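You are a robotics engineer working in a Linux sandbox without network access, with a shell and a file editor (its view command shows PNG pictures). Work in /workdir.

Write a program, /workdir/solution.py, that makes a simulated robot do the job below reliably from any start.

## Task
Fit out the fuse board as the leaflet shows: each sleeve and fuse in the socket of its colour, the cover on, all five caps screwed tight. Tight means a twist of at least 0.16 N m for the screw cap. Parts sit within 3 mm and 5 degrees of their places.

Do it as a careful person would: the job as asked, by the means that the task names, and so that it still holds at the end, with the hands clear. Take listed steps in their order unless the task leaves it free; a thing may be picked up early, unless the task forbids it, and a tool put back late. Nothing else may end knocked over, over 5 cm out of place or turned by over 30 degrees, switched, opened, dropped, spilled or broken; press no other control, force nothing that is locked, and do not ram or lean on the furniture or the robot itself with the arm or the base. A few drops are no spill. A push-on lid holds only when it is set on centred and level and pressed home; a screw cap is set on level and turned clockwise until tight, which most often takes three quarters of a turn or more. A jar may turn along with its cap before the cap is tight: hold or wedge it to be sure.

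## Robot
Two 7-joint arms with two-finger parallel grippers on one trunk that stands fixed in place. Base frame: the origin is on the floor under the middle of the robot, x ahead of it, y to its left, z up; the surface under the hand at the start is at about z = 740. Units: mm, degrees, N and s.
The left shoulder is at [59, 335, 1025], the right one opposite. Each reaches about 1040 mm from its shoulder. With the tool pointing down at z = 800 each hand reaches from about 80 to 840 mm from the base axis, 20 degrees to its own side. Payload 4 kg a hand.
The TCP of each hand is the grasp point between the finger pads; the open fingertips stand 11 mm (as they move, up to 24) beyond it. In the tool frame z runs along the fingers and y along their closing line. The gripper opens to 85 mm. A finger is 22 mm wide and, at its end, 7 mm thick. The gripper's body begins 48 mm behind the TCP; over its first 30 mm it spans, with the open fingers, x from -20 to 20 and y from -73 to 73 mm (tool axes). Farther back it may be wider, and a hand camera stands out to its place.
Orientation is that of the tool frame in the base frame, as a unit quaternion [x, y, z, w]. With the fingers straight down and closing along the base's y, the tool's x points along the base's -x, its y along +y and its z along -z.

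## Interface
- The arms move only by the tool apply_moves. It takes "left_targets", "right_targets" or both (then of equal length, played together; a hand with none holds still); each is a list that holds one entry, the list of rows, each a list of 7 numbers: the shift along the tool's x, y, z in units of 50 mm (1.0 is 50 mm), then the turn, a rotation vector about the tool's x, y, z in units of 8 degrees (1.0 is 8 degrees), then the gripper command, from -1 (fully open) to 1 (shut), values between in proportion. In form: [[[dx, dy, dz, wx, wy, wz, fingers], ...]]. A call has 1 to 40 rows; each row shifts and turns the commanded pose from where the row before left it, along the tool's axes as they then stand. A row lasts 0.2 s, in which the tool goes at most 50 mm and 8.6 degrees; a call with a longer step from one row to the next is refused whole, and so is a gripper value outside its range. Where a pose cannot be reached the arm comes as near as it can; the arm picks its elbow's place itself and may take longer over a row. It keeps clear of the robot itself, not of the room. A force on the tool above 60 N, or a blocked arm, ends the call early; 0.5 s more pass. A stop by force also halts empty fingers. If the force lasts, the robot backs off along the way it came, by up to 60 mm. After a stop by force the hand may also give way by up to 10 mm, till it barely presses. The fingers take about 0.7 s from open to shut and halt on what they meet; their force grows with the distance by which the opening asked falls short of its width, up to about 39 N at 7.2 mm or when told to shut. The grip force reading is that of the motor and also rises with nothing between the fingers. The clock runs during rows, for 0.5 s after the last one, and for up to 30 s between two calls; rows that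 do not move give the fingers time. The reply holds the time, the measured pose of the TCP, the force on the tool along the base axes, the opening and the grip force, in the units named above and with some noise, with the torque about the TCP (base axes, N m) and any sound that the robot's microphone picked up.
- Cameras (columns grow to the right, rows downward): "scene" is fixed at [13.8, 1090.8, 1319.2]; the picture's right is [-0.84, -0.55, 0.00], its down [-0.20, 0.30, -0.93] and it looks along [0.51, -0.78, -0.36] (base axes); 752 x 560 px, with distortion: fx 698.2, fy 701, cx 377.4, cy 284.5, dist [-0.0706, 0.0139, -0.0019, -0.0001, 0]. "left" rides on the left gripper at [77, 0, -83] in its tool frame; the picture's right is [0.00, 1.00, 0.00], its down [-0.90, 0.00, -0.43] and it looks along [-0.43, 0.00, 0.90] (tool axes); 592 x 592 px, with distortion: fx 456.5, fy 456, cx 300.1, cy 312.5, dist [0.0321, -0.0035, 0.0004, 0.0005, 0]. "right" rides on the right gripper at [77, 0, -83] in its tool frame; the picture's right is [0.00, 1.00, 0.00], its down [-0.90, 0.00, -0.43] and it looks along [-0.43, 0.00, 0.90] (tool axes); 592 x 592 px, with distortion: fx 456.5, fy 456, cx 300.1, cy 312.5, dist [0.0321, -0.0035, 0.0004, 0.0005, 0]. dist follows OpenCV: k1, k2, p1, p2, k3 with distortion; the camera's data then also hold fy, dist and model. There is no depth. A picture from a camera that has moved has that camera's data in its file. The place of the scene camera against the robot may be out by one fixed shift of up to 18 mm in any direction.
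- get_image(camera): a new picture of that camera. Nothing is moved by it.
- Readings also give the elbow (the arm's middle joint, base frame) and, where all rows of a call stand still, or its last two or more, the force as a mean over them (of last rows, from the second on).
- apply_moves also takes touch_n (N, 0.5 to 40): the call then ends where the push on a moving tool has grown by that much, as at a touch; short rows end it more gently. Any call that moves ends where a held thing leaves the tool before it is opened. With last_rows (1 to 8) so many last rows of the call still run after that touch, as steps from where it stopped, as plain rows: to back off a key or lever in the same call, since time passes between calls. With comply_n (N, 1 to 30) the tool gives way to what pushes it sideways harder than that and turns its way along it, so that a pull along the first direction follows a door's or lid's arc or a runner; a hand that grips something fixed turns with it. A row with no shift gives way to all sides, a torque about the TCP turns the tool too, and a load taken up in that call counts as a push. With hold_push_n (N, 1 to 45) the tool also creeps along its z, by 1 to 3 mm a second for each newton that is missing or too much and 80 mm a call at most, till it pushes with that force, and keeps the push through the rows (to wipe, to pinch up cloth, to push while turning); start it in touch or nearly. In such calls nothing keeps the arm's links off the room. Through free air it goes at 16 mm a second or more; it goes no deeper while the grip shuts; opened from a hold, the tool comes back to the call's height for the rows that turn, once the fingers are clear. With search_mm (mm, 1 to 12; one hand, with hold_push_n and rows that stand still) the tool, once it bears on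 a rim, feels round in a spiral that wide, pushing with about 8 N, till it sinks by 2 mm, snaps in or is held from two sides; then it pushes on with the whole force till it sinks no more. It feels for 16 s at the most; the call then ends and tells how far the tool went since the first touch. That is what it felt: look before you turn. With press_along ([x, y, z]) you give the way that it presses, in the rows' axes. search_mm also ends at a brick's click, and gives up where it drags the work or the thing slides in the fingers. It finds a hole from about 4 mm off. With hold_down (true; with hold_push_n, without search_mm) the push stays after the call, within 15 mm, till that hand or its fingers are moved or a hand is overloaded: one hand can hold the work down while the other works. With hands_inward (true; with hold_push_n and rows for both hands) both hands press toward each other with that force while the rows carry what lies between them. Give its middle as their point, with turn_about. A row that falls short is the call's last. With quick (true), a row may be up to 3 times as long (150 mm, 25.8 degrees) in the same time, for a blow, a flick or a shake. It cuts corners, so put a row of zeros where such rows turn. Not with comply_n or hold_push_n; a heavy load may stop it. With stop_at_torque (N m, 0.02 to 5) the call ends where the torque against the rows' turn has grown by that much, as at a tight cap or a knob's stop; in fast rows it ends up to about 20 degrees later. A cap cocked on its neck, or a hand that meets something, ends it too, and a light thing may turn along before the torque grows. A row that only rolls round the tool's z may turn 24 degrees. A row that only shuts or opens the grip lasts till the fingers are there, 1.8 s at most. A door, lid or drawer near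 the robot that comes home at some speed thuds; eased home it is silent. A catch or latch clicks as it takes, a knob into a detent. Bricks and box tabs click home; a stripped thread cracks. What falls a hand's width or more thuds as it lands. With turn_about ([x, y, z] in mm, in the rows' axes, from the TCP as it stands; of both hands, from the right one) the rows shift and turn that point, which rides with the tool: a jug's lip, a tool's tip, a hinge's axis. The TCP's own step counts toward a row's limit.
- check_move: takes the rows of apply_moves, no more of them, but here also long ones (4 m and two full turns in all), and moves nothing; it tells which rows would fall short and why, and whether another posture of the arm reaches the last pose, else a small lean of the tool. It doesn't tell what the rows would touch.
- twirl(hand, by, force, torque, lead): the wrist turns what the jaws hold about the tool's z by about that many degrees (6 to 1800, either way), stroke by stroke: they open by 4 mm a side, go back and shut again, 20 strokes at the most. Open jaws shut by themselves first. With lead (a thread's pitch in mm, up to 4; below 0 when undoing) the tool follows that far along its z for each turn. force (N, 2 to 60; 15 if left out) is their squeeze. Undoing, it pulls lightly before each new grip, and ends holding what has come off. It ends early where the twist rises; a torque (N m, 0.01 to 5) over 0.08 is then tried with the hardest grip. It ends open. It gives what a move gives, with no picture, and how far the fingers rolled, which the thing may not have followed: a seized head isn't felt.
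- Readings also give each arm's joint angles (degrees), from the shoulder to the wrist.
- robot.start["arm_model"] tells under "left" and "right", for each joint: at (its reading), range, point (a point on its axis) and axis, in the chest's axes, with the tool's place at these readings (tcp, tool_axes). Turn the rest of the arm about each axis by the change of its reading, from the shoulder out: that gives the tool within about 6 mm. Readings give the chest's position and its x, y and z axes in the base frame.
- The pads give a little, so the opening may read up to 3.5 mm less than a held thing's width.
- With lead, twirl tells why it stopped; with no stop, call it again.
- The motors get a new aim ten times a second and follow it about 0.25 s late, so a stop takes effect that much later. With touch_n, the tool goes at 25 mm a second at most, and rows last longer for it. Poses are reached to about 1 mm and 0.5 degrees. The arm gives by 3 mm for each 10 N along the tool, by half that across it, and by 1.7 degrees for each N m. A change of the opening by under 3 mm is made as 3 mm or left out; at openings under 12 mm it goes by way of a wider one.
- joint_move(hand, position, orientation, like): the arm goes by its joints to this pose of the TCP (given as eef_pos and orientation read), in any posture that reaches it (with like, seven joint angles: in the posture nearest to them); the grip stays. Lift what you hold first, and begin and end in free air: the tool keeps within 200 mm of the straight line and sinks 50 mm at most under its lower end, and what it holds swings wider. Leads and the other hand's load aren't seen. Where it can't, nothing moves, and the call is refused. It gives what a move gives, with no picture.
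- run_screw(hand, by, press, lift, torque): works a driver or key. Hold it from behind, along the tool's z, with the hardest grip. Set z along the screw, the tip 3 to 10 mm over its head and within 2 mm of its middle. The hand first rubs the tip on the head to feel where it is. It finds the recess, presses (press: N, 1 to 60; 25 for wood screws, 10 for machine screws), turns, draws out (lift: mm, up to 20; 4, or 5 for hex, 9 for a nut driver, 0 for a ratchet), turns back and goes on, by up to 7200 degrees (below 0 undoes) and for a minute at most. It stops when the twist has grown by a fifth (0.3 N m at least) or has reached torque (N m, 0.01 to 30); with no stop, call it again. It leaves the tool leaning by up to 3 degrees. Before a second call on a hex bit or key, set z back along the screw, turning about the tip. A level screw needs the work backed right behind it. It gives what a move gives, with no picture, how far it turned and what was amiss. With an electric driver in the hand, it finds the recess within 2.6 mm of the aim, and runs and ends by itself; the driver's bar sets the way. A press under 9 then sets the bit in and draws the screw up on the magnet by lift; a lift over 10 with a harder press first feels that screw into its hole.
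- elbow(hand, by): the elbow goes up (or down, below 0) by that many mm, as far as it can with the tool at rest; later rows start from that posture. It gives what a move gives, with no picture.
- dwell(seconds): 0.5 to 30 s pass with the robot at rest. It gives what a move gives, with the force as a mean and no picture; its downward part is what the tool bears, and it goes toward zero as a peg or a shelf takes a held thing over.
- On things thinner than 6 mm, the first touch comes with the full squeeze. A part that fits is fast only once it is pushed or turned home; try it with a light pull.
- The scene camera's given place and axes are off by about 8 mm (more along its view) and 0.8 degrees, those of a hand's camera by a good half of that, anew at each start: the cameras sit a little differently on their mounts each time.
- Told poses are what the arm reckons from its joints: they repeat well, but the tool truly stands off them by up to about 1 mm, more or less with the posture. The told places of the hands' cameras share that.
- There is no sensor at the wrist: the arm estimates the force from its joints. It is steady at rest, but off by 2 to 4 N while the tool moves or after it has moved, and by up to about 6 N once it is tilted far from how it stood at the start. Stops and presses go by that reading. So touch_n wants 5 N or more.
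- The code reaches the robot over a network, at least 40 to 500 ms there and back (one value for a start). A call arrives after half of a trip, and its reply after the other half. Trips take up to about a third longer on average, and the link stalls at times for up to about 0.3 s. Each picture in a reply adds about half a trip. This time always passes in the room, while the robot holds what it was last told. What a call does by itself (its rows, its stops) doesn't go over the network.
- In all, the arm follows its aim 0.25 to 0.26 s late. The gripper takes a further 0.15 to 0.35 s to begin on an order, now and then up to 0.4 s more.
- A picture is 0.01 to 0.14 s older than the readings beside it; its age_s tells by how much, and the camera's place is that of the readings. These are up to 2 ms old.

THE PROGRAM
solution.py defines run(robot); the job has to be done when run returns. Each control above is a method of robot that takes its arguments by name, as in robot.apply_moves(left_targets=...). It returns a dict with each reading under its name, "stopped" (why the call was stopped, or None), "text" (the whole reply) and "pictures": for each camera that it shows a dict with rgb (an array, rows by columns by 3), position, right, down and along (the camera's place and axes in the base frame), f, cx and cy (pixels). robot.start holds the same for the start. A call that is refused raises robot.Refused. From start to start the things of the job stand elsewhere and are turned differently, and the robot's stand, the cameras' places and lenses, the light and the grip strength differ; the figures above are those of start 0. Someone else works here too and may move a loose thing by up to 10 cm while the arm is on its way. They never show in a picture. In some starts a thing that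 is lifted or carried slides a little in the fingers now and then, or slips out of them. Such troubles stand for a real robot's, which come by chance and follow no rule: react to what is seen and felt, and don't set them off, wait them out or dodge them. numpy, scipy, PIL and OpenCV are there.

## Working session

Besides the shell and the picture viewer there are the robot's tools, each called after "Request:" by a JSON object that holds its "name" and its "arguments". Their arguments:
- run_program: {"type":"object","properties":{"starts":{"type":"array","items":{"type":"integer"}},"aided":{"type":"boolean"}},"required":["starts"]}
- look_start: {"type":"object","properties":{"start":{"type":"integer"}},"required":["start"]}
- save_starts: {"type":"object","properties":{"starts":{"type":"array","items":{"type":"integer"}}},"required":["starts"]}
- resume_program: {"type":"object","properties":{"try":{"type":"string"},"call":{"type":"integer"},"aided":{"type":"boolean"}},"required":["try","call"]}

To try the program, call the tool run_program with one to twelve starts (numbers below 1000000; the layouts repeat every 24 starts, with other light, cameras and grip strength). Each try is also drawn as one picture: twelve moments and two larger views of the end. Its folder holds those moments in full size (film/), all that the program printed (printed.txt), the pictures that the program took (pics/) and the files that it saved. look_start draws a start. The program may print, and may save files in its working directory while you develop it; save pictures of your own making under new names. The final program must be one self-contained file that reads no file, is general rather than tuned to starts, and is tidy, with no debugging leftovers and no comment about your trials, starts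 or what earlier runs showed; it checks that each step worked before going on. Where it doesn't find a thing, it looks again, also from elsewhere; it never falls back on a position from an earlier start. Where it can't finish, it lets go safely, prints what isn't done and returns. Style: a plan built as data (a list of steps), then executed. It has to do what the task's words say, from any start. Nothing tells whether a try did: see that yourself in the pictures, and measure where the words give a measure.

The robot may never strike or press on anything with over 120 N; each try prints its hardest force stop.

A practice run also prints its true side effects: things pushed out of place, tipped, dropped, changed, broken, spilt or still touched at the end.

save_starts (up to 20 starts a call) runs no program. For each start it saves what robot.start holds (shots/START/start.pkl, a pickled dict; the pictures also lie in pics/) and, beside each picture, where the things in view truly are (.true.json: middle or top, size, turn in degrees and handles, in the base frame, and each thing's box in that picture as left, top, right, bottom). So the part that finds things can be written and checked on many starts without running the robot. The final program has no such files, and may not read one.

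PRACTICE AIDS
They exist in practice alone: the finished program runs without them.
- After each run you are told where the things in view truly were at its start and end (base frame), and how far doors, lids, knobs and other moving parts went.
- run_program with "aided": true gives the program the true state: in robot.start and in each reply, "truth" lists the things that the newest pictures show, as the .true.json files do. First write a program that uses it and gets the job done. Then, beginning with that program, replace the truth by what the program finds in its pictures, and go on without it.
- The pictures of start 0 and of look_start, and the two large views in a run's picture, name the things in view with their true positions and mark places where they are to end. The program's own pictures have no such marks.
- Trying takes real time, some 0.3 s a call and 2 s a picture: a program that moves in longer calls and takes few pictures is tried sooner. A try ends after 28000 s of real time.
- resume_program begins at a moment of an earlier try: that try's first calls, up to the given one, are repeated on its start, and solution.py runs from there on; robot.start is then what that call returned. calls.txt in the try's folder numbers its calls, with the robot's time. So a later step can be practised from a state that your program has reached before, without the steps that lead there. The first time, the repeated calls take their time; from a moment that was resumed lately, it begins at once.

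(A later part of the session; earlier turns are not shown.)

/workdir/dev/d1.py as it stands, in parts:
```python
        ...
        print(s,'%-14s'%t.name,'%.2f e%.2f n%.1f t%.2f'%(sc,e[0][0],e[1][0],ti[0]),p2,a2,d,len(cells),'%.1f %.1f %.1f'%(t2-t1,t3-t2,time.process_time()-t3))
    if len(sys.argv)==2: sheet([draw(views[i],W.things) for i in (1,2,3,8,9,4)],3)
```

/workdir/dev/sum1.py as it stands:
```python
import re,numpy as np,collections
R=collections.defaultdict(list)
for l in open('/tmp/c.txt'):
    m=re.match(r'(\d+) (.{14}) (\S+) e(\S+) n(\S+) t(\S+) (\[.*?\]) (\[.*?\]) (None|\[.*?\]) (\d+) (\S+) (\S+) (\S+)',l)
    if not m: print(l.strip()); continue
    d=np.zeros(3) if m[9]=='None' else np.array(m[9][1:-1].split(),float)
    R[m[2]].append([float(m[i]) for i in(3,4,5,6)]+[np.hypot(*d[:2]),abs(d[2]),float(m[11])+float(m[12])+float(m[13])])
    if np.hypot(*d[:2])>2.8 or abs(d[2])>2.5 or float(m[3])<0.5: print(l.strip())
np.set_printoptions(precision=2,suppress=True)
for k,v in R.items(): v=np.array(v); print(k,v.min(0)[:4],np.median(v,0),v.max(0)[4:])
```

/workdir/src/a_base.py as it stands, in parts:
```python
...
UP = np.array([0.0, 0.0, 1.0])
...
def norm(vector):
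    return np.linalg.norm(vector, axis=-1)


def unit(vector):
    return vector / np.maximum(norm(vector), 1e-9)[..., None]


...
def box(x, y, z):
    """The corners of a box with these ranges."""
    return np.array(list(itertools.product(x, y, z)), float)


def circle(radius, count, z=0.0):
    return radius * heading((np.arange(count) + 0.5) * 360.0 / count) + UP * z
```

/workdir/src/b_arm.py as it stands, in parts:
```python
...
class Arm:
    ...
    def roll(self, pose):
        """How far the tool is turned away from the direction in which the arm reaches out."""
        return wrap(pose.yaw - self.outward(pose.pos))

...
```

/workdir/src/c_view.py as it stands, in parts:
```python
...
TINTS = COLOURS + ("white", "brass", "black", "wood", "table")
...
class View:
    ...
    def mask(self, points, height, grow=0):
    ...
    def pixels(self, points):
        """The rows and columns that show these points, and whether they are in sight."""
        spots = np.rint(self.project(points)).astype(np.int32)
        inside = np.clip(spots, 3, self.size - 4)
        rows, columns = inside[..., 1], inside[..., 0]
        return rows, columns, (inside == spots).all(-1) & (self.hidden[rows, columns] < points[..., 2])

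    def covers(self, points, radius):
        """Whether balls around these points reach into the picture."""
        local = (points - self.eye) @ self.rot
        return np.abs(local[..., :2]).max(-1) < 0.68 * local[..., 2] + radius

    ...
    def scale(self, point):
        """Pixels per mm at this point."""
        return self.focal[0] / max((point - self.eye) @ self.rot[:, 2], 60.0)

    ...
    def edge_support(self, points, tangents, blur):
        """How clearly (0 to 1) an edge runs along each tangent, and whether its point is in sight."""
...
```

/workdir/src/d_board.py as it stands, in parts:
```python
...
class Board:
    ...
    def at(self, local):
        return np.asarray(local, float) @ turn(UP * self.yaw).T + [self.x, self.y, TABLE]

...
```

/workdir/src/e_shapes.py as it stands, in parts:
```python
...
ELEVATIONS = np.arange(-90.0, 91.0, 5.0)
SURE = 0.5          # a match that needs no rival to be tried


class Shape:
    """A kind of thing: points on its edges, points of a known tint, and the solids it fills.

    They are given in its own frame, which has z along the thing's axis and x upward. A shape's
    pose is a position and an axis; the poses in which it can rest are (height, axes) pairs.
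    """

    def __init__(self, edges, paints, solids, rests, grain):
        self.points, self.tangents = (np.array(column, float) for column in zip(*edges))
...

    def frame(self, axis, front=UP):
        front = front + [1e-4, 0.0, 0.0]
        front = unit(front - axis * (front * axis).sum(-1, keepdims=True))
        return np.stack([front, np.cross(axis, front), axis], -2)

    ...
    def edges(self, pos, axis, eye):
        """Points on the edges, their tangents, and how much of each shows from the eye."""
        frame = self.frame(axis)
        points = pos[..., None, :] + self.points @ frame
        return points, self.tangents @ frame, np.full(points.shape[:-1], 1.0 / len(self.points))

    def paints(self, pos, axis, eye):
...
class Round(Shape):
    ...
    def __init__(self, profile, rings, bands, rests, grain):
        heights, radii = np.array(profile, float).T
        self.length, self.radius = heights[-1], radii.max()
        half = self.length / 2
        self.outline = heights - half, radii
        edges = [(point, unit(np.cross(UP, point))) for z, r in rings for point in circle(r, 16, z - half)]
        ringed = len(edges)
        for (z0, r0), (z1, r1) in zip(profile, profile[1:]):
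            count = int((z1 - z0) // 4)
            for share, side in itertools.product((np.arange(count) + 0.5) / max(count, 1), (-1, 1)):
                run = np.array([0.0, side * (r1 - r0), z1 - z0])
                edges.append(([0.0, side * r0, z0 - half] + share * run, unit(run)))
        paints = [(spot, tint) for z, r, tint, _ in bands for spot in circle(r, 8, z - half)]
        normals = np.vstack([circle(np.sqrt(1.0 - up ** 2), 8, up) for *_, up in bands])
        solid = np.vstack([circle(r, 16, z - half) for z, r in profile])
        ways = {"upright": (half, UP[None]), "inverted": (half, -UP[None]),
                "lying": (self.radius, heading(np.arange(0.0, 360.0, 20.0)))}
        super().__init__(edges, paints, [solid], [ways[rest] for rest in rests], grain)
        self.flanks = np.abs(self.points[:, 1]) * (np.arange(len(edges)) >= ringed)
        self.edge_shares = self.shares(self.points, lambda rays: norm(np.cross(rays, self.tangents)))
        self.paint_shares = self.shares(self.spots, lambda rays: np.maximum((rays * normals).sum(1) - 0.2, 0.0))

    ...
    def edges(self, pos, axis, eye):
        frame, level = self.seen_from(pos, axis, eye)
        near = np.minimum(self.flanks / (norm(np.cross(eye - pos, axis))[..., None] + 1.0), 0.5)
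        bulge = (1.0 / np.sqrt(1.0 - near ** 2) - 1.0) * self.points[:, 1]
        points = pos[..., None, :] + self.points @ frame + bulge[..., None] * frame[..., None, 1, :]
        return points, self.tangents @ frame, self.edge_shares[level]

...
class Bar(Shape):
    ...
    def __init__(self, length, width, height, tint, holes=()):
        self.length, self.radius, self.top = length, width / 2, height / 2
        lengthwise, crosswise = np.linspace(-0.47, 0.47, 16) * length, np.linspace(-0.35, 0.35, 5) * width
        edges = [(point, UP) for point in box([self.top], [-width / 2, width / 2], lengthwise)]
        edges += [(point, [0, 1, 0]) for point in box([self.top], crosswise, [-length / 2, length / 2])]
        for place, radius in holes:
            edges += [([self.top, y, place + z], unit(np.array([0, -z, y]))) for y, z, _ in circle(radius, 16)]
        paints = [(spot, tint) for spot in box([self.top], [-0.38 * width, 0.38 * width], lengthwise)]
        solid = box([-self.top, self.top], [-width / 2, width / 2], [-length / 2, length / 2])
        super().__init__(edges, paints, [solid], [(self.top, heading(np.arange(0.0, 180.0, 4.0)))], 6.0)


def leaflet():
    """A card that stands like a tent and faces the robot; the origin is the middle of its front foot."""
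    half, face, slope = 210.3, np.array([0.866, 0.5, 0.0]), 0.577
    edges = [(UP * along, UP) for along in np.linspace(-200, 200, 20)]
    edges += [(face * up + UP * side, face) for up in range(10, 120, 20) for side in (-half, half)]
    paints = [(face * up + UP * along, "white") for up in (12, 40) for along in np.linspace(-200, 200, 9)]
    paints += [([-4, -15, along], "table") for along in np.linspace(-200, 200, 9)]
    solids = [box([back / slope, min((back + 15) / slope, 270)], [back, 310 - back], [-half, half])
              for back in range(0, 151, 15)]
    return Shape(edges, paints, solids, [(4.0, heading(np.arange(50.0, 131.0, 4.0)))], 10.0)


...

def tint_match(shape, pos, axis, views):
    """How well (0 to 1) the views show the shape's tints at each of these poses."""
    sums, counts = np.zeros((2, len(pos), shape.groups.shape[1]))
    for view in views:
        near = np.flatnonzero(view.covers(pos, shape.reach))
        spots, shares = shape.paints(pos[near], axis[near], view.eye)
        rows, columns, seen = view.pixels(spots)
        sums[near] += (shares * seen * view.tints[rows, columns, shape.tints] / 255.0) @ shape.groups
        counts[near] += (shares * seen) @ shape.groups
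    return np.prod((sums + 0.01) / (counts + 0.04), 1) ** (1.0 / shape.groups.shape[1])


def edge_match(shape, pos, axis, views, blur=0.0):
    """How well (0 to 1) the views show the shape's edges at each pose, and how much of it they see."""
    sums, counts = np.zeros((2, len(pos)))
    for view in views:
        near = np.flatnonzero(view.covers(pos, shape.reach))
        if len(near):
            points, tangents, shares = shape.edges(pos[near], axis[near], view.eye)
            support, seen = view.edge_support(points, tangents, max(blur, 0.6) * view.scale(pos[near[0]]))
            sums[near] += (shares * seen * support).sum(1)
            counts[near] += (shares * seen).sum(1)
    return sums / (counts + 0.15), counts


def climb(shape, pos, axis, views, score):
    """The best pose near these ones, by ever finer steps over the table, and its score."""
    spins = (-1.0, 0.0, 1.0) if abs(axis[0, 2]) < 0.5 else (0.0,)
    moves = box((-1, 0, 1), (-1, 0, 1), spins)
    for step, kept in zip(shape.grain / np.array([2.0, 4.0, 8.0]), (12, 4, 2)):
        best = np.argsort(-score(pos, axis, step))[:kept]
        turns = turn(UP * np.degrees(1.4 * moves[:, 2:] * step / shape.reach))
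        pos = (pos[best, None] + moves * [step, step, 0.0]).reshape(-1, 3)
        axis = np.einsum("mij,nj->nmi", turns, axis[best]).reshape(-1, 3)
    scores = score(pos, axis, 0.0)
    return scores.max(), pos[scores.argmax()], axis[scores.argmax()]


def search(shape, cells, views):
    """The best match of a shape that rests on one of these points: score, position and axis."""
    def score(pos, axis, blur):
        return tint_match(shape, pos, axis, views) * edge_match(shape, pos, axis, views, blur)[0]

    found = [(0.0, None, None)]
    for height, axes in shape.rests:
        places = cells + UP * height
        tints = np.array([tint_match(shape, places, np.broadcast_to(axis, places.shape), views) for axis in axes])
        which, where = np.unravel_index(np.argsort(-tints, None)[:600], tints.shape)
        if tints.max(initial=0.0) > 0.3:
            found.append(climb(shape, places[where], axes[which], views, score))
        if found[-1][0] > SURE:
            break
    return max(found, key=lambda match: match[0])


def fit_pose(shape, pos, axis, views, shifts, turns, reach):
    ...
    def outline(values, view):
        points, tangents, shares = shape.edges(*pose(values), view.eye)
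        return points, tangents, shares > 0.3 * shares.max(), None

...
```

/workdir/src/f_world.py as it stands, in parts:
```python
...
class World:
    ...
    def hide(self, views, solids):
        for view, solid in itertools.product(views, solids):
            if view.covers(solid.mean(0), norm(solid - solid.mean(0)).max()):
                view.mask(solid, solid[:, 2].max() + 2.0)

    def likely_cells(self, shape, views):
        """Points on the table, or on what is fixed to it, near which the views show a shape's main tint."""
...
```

```bash
cd /workdir && python - <<'E'
p='/workdir/src/e_shapes.py'; t=open(p).read()
t=t.replace("return tint_match(shape, pos, axis, views) * edge_match(shape, pos, axis, views, blur)[0]","return np.sqrt(tint_match(shape, pos, axis, views)) * edge_match(shape, pos, axis, views, blur)[0] ** 2")
t=t.replace("SURE = 0.5 ","SURE = 0.42")
t=t.replace("tints.max(initial=0.0) > 0.3","tints.max(initial=0.0) > 0.2")
open(p,'w').write(t)
p='/workdir/dev/d1.py'; t=open(p).read()
t=t.replace("    if len(sys.argv)==2:","""    o=[]
    for t in (W.cover,W.caps[0],W.fuses['grey'],W.fuses['yellow'],W.sleeves['grey'],W.sleeves['yellow'],W.sleeves['blue'],W.sleeves['red']):
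        sc,p,a=search(t.shape,W.likely_cells(t.shape,views),views); o.append('%.2f'%sc+(str(p-b.at([0,0,0]))+str(a) if sc>0.2 else ''))
    print('FP',s,*o)
    if len(sys.argv)==2:""")
open(p,'w').write(t)
E
sed -i 's/float(m\[3\])<0.5/float(m[3])<0.38/' dev/sum1.py
export OMP_NUM_THREADS=1 OPENBLAS_NUM_THREADS=1; time (python dev/d1.py $(seq 0 11) > /tmp/a.txt & python dev/d1.py $(seq 12 23) > /tmp/b.txt; wait); cat /tmp/a.txt /tmp/b.txt > /tmp/c.txt; python dev/sum1.py
```

```text
FP 0 0.05 0.12 0.28[ 12.02 141.16  27.  ][-0.03  1.    0.  ] 0.10 0.38[  3.02 157.29  20.95][-0.01 -1.    0.  ] 0.41[250.14 342.16   9.5 ][0. 0. 1.] 0.33[ 42.39 300.91   9.5 ][0. 0. 1.] 0.40[-71.98 441.91   9.5 ][0. 0. 1.]
FP 1 0.04 0.11 0.21[   1.42 -143.28   27.  ][ 0.03 -1.    0.  ] 0.13 0.23[ -4.2  154.47  20.95][ 0.01 -1.    0.  ] 0.28[ 38.55 391.1    9.5 ][0. 0. 1.] 0.28[-136.95  314.22    9.5 ][0. 0. 1.] 0.35[-39.83 385.85   9.5 ][0. 0. 1.]
FP 2 0.05 0.08 0.09 0.09 0.26[ 144.33 -369.02    9.5 ][0. 0. 1.] 0.36[206.96 418.86  10.75][ 1.   -0.07  0.  ] 0.28[-28.17 222.73   9.5 ][0. 0. 1.] 0.38[190.83 103.11   9.5 ][0. 0. 1.]
FP 3 0.02 0.09 0.13 0.11 0.43[222.2  105.91  10.75][-0.99  0.11  0.  ] 0.30[105.2  533.78   9.5 ][0. 0. 1.] 0.20 0.28[-166.67   44.03   10.75][-0.83 -0.55  0.  ]
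FP 4 0.04 0.12 0.23[-59.17 142.84  20.7 ][-0.03  1.    0.  ] 0.09 0.37[  -4.42 -156.79   20.95][-0.03 -1.    0.  ] 0.30[ 183.83 -208.16   10.75][-0.03 -1.    0.  ] 0.19 0.36[-120.67  269.96    9.5 ][0. 0. 1.]
FP 5 0.08 0.07 0.08 0.06 0.24[  3.7  158.44  20.95][0.06 1.   0.  ] 0.34[-113.3   310.32    9.5 ][0. 0. 1.] 0.18 0.30[223.45 325.32   9.5 ][0. 0. 1.]
FP 6 0.08 0.10 0.12 0.23[ 46.62 244.22  25.  ][0. 0. 1.] 0.37[   1.62 -157.03   20.95][-0.03 -1.    0.  ] 0.49[173.  334.6   9.5][0. 0. 1.] 0.19 0.27[ 41.75 419.72   9.5 ][0. 0. 1.]
FP 7 0.07 0.10 0.10 0.14 0.25[-111.21 -265.77   10.75][-0.66 -0.75  0.  ] 0.43[-88.71 351.86   9.5 ][0. 0. 1.] 0.34[-39.96 392.73   9.5 ][0. 0. 1.] 0.34[223.66 275.36  10.75][-0.99  0.15  0.  ]
FP 8 0.04 0.12 0.21[  14.47 -142.9    27.  ][ 0.03 -1.    0.  ] 0.11 0.29[ -12.53 -213.77   10.75][-0.62 -0.78  0.  ] 0.38[-235.28  161.98    9.5 ][0. 0. 1.] 0.27[277.72 320.23  10.75][0.61 0.79 0.  ] 0.30[ 36.97 428.6    9.5 ][0. 0. 1.]
FP 9 0.02 0.07 0.08 0.10 0.33[ -4.18 299.68   9.5 ][0. 0. 1.] 0.25[  1.07 302.3   10.75][0.14 0.99 0.  ] 0.26[-161.3   343.55   10.75][-1.  0.  0.] 0.37[169.82 196.55   9.5 ][0. 0. 1.]
FP 10 0.04 0.08 0.14 0.10 0.27[ 347.9  -303.78   10.75][ 0.1  -0.99  0.  ] 0.44[-43.23 313.47   9.5 ][0. 0. 1.] 0.26[-237.85  196.09    9.5 ][0. 0. 1.] 0.33[ 15.65 315.72   9.5 ][0. 0. 1.]
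FP 11 0.03 0.12 0.23[  -0.99 -141.29   27.  ][-0.13 -0.99  0.  ] 0.08 0.42[ -8.11 362.71   9.5 ][0. 0. 1.] 0.47[ -5.11 362.71   9.5 ][0. 0. 1.] 0.31[188.76 228.08   9.5 ][0. 0. 1.] 0.40[201.51 395.33  10.75][0.37 0.93 0.  ]
FP 12 0.03 0.10 0.16 0.16 0.39[228.89  98.95  10.75][0.96 0.27 0.  ] 0.38[ 23.77 407.2    9.5 ][0. 0. 1.] 0.27[218.39 359.2    9.5 ][0. 0. 1.] 0.33[-101.48  460.83    9.5 ][0. 0. 1.]
FP 13 0.02 0.10 0.11 0.07 0.23[ -34.04 -288.34    9.5 ][0. 0. 1.] 0.17 0.25[-80.91 307.16   9.5 ][0. 0. 1.] 0.35[248.71 396.04  10.75][-0.88  0.48  0.  ]
FP 14 0.03 0.12 0.19 0.15 0.31[  -3.65 -157.31   20.95][ 0.03 -1.    0.  ] 0.27[-187.02  309.19   10.75][-0.99  0.15  0.  ] 0.35[112.98 158.07   9.5 ][0. 0. 1.] 0.33[ 37.6  422.82   9.5 ][0. 0. 1.]
FP 15 0.15 0.06 0.08 0.10 0.30[ 150.94 -186.27   10.75][ 0.94 -0.34  0.  ] 0.00 0.19 0.21[-109.69   34.98   10.75][ 0.33 -0.94  0.  ]
FP 16 0.02 0.07 0.09 0.11 0.23[  34.69 -104.36   20.95][-1.    0.07  0.  ] 0.27[ 56.07 383.89   9.5 ][0. 0. 1.] 0.25[-132.18  300.26    9.5 ][0. 0. 1.] 0.26[-126.18    3.64   10.75][ 0.06 -1.    0.  ]
17 grey fuse      0.33 e0.59 n2.2 t0.90 [623.36 238.68 765.3 ] [0. 0. 1.] [0.36 0.68 0.3 ] 17916 0.1 6.2 0.1
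FP 17 0.01 0.09 0.14 0.17 0.37[  28.56 -156.69   20.95][0.01 1.   0.  ] 0.24[-119.57   36.44   10.75][-0.53 -0.85  0.  ] 0.25[-29.94 205.94   9.5 ][0. 0. 1.] 0.29[-32.19 268.94  10.75][0.81 0.59 0.  ]
FP 18 0.07 0.04 0.08 0.09 0.31[  54.34 -442.01   10.75][-0.79  0.61  0.  ] 0.41[290.59 231.12   9.5 ][0. 0. 1.] 0.23[ 27.72 457.62   9.5 ][0. 0. 1.] 0.35[-154.16  133.24    9.5 ][0. 0. 1.]
FP 19 0.01 0.10 0.16 0.11 0.30[   8.34 -157.84   20.95][ 0.03 -1.    0.  ] 0.29[-139.79 -289.84   10.75][0.35 0.94 0.  ] 0.23[157.96 139.91   9.5 ][0. 0. 1.] 0.29[-50.16 454.16   9.5 ][0. 0. 1.]
20 grey fuse      0.33 e0.58 n2.5 t0.93 [611.06 343.25 765.09] [0. 0. 1.] [ 0.06 -0.75  0.09] 15448 0.2 6.1 0.1
FP 20 0.01 0.08 0.14 0.10 0.37[ 195.31 -163.     10.75][-0.99 -0.13  0.  ] 0.26[-187.19   30.88   10.75][ 0.81 -0.59  0.  ] 0.26[-145.94  117.13    9.5 ][0. 0. 1.] 0.24[239.19 317.     9.5 ][0. 0. 1.]
FP 21 0.07 0.11 0.15 0.11 0.48[   8.6  -156.91   20.95][ 0.01 -1.    0.  ] 0.31[-119.27  145.72    9.5 ][0. 0. 1.] 0.26[-149.27   98.09    9.5 ][0. 0. 1.] 0.36[ 50.23 186.22   9.5 ][0. 0. 1.]
FP 22 0.01 0.10 0.09 0.12 0.26[136.03 138.21   9.5 ][0. 0. 1.] 0.41[-69.84 220.71   9.5 ][0. 0. 1.] 0.24[133.03 515.46  10.75][ 0.64 -0.77  0.  ] 0.30[137.16 135.58   9.5 ][0. 0. 1.]
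FP 23 0.02 0.14 0.18 0.09 0.39[  -8.02 -156.36   20.95][-0.01 -1.    0.  ] 0.25[  2.86 226.89  10.75][0.99 0.13 0.  ] 0.36[ 52.36 358.14   9.5 ][0. 0. 1.] 0.30[ 54.23 210.39  10.75][0.72 0.7  0.  ]
leaflet        [0.75 0.87 1.2  0.94] [0.77 0.89 1.6  0.96 0.   0.   2.5 ] [0.  0.  2.9]
rack           [0.64 0.79 2.7  0.74] [0.78 0.88 2.9  0.99 0.   0.   0.95] [0.  0.  1.5]
cover          [0.49 0.73 2.1  0.67] [0.54 0.79 3.   0.86 0.92 0.85 1.85] [1.81 1.35 2.3 ]
cap            [0.44 0.64 1.   0.76] [0.59 0.77 3.   0.9  0.79 0.27 0.5 ] [2.62 1.26 1.1 ]
green fuse     [0.39 0.65 1.3  0.89] [0.49 0.73 2.25 0.93 0.78 0.58 0.3 ] [1.73 2.35 0.8 ]
red fuse       [0.4  0.64 1.   0.87] [0.57 0.77 2.65 0.92 0.83 0.61 0.3 ] [2.08 2.22 1.2 ]
blue fuse      [0.4  0.65 1.1  0.85] [0.53 0.74 2.05 0.93 0.93 0.53 0.25] [2.12 1.75 1.  ]
yellow fuse    [0.38 0.6  1.   0.86] [0.54 0.75 2.2  0.92 0.65 0.48 0.3 ] [2.07 2.18 1.4 ]
grey fuse      [0.33 0.58 1.   0.87] [0.46 0.7  2.75 0.94 0.8  0.81 0.6 ] [1.98 2.12 7.1 ]
green sleeve   [0.56 0.73 2.   0.58] [0.64 0.81 2.15 0.98 0.84 0.34 0.1 ] [2.04 1.23 0.3 ]
red sleeve     [0.51 0.78 1.2  0.5 ] [0.67 0.83 2.6  0.98 0.98 0.27 0.2 ] [1.86 1.51 0.3 ]
blue sleeve    [0.46 0.74 2.   0.5 ] [0.56 0.8  2.75 0.94 0.61 0.35 0.2 ] [2.46 1.29 0.3 ]
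yellow sleeve  [0.51 0.78 2.   0.57] [0.66 0.84 2.6  0.94 0.77 0.42 0.3 ] [1.61 0.93 0.3 ]
grey sleeve    [0.47 0.75 2.   0.76] [0.64 0.81 3.   0.94 0.77 0.33 0.4 ] [1.52 1.5  0.5 ]
real	5m32.097s
user	10m25.075s
sys	0m0.951s
```

```bash
cd /workdir && python - <<'E'
p='/workdir/src/e_shapes.py'; t=open(p).read()
a=t.index("class Shape:"); b=t.index("    def frame(self")
t=t[:a]+'''def line(start, end, count):
    """Points along a straight edge, each with the stretch of the edge that it stands for."""
    stretch = (np.array(end, float) - start) / count
    return [(start + stretch * (k + 0.5), stretch) for k in range(count)]


def hoop(middle, axis, radius):
    """The same for a circular edge around the x or the z axis."""
    spokes = np.roll(circle(radius, 16), axis[0], 1)
    return [(middle + spoke, np.cross(axis, spoke) * np.pi / 8) for spoke in spokes]


class Shape:
    """A kind of thing: its edges, points of a known tint, and the solids it fills.

    They are given in its own frame, which has z along the thing's axis and x upward. A shape's
    pose is a position and an axis; the poses in which it can rest are (height, axes) pairs.
    """

    def __init__(self, edges, paints, solids, rests, grain):
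        self.points, self.stretches = (np.array(column, float) for column in zip(*sum(edges, [])))
        self.lines = np.repeat(np.eye(len(edges)), [len(edge) for edge in edges], 0)
        self.spots = np.array([spot for spot, _ in paints], float)
        self.tints = np.array([TINTS.index(tint) for _, tint in paints])
        self.groups = self.tints[:, None] == np.unique(self.tints)
        self.solids, self.rests = solids, rests
        self.grain = grain      # the step in which it is sought
        self.reach = norm(self.points).max()

'''+t[b:]
t=t.replace('''        return points, self.tangents @ frame, np.full(points.shape[:-1], 1.0 / len(self.points))
''','''        shares = norm(self.stretches) / norm(self.stretches).sum()
        return points, unit(self.stretches) @ frame, np.broadcast_to(shares, points.shape[:-1])
''')
a=t.index("        edges = [(point, unit(np.cross(UP, point)))"); b=t.index("        paints = [(spot, tint) for z, r, tint")
t=t[:a]+'''        edges = [hoop(UP * (z - half), (0, 0, 1), r) for z, r in rings]
        edges += [line([0, side * r0, z0 - half], [0, side * r1, z1 - half], int(z1 - z0) // 3)
                  for (z0, r0), (z1, r1) in zip(profile, profile[1:]) for side in (-1, 1) if z1 - z0 > 4]
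'''+t[b:]
t=t.replace("(np.arange(len(edges)) >= ringed)","self.lines[:, len(rings):].any(1)").replace("norm(np.cross(rays, self.tangents))","norm(np.cross(rays, self.stretches))")
t=t.replace("return points, self.tangents @ frame, self.edge_shares[level]","return points, unit(self.stretches) @ frame, self.edge_shares[level]")
a=t.index("        lengthwise, crosswise"); b=t.index("        solid = box([-self.top")
t=t[:a]+'''        corners = box([self.top], [-width / 2, width / 2], [-length / 2, length / 2])
        edges = [line(corners[start], corners[end], count)
                 for start, end, count in ((0, 1, 24), (2, 3, 24), (0, 2, 6), (1, 3, 6))]
        edges += [hoop([self.top, 0, place], (1, 0, 0), radius) for place, radius in holes]
        spots = box([self.top], [-0.38 * width, 0.38 * width], np.linspace(-0.47, 0.47, 16) * length)
        paints = [(spot, tint) for spot in spots]
'''+t[b:]
a=t.index("    edges = [(UP * along, UP)"); b=t.index("    paints = [(face * up")
t=t[:a]+'''    edges = [line(-half * UP, half * UP, 20)] + [line(end * UP, end * UP + 120 * face, 6) for end in (-half, half)]
'''+t[b:]
a=t.index("def tint_match"); b=t.index("def climb")
t=t[:a]+'''def tint_match(shape, pos, axis, views):
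    """How well (0 to 1) the views show the shape's tints at each of these poses."""
    sums, counts, due = np.zeros((3, len(pos), shape.groups.shape[1]))
    for view in views:
        near = np.flatnonzero(view.covers(pos, shape.reach))
        spots, shares = shape.paints(pos[near], axis[near], view.eye)
        rows, columns, seen = view.pixels(spots)
        sums[near] += (shares * seen * view.tints[rows, columns, shape.tints] / 255.0) @ shape.groups
        counts[near] += (shares * seen) @ shape.groups
        due[near] = np.maximum(due[near], shares @ shape.groups)
    return np.prod((sums + 0.005) / (counts + 0.1 * due + 0.01), 1) ** (1.0 / shape.groups.shape[1])


def edge_match(shape, pos, axis, views, blur=0.0):
    """How well (0 to 1) the views show each and all of the shape's edges at each pose, and how much they see."""
    sums, counts = np.zeros((2, len(pos), shape.lines.shape[1]))
    for view in views:
        near = np.flatnonzero(view.covers(pos, shape.reach))
        if len(near):
            points, tangents, shares = shape.edges(pos[near], axis[near], view.eye)
            support, seen = view.edge_support(points, tangents, max(blur, 0.6) * view.scale(pos[near[0]]))
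            sums[near] += (shares * seen * support) @ shape.lines
            counts[near] += (shares * seen) @ shape.lines
    seen = counts.sum(1) + 1e-6
    logs = np.log(0.08 + 0.92 * sums / (counts + 1e-6))
    return np.exp((counts * logs).sum(1) / seen) * seen / (seen + 0.15), seen


'''+t[b:]
t=t.replace("shares > 0.3 * shares.max()","shares > 0.12 * shares.max()")
open(p,'w').write(t)
p='/workdir/src/f_world.py'; t=open(p).read()
t=t.replace("view.mask(solid, solid[:, 2].max() + 2.0)","view.mask(solid, solid[:, 2].max() + 3.0, grow=2)")
open(p,'w').write(t)
E
sed -i 's/sc>0.2 else/sc>0.22 else/' dev/d1.py
export OMP_NUM_THREADS=1 OPENBLAS_NUM_THREADS=1; time (python dev/d1.py 0 2 6 9 11 15 > /tmp/a.txt & python dev/d1.py 17 18 20 21 22 23 > /tmp/b.txt; wait); cat /tmp/a.txt /tmp/b.txt > /tmp/c.txt; python dev/sum1.py
```

```text
FP 0 0.03 0.12 0.13 0.12 0.21 0.00 0.00 0.00
FP 2 0.03 0.07 0.09 0.08 0.11 0.00 0.00 0.00
FP 6 0.05 0.07 0.08 0.08 0.16 0.04 0.00 0.00
FP 9 0.06 0.06 0.08 0.10 0.13 0.07 0.00 0.00
FP 11 0.07 0.08 0.13 0.08 0.18 0.06 0.00 0.00
FP 15 0.08 0.07 0.08 0.14 0.11 0.00 0.00 0.00
17 grey fuse      0.37 e0.63 n2.1 t0.88 [623.41 238.66 765.24] [0. 0. 1.] [0.41 0.66 0.24] 11864 0.1 4.4 0.1
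FP 17 0.01 0.09 0.08 0.08 0.15 0.03 0.00 0.00
FP 18 0.03 0.05 0.08 0.08 0.10 0.09 0.00 0.00
20 grey fuse      0.37 e0.61 n2.5 t0.91 [611.03 343.25 765.14] [0. 0. 1.] [ 0.03 -0.75  0.14] 10565 0.1 4.1 0.1
FP 20 0.02 0.09 0.12 0.07 0.13 0.00 0.00 0.00
FP 21 0.13 0.10 0.12 0.13 0.16 0.07 0.00 0.00
FP 22 0.01 0.10 0.10 0.12 0.15 0.00 0.00 0.00
FP 23 0.02 0.11 0.16 0.10 0.15 0.00 0.00 0.00
leaflet        [0.74 0.88 1.3  0.92] [0.77 0.89 1.5  0.94 0.   0.   2.45] [0.  0.  2.9]
rack           [0.62 0.8  2.7  0.72] [0.78 0.89 2.9  0.96 0.   0.   0.95] [0.  0.  1.5]
cover          [0.49 0.73 2.1  0.65] [0.55 0.79 2.9  0.81 0.89 0.79 1.85] [1.12 1.17 2.1 ]
cap            [0.45 0.66 2.   0.79] [0.59 0.77 3.   0.88 0.79 0.26 0.5 ] [2.15 1.52 1.1 ]
green fuse     [0.42 0.68 2.   0.87] [0.54 0.74 2.   0.92 0.5  0.48 0.3 ] [1.75 1.49 0.7 ]
red fuse       [0.44 0.71 1.   0.87] [0.57 0.77 2.45 0.92 0.84 0.56 0.25] [2.03 2.06 0.4 ]
blue fuse      [0.4  0.66 1.3  0.86] [0.54 0.74 2.1  0.9  1.02 0.6  0.25] [2.16 1.8  1.  ]
yellow fuse    [0.4  0.62 2.   0.84] [0.55 0.76 2.4  0.91 0.7  0.45 0.3 ] [2.03 0.87 0.8 ]
grey fuse      [0.37 0.61 2.   0.87] [0.45 0.72 3.   0.93 0.78 0.86 0.5 ] [1.25 2.23 4.6 ]
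green sleeve   [0.55 0.75 2.   0.78] [0.6  0.8  2.15 0.94 0.95 0.32 0.2 ] [2.03 1.12 0.3 ]
red sleeve     [0.52 0.79 1.3  0.51] [0.67 0.83 3.1  0.95 1.   0.31 0.2 ] [1.85 1.49 0.3 ]
blue sleeve    [0.43 0.74 2.   0.48] [0.53 0.76 3.   0.85 0.51 0.4  0.2 ] [2.49 1.31 0.3 ]
yellow sleeve  [0.53 0.78 2.   0.58] [0.66 0.83 3.05 0.93 0.83 0.38 0.25] [1.6  0.84 0.3 ]
grey sleeve    [0.43 0.71 2.   0.83] [0.59 0.8  2.7  0.92 0.93 0.39 0.3 ] [1.53 1.54 0.4 ]
real	2m14.364s
user	4m12.134s
sys	0m0.748s
```

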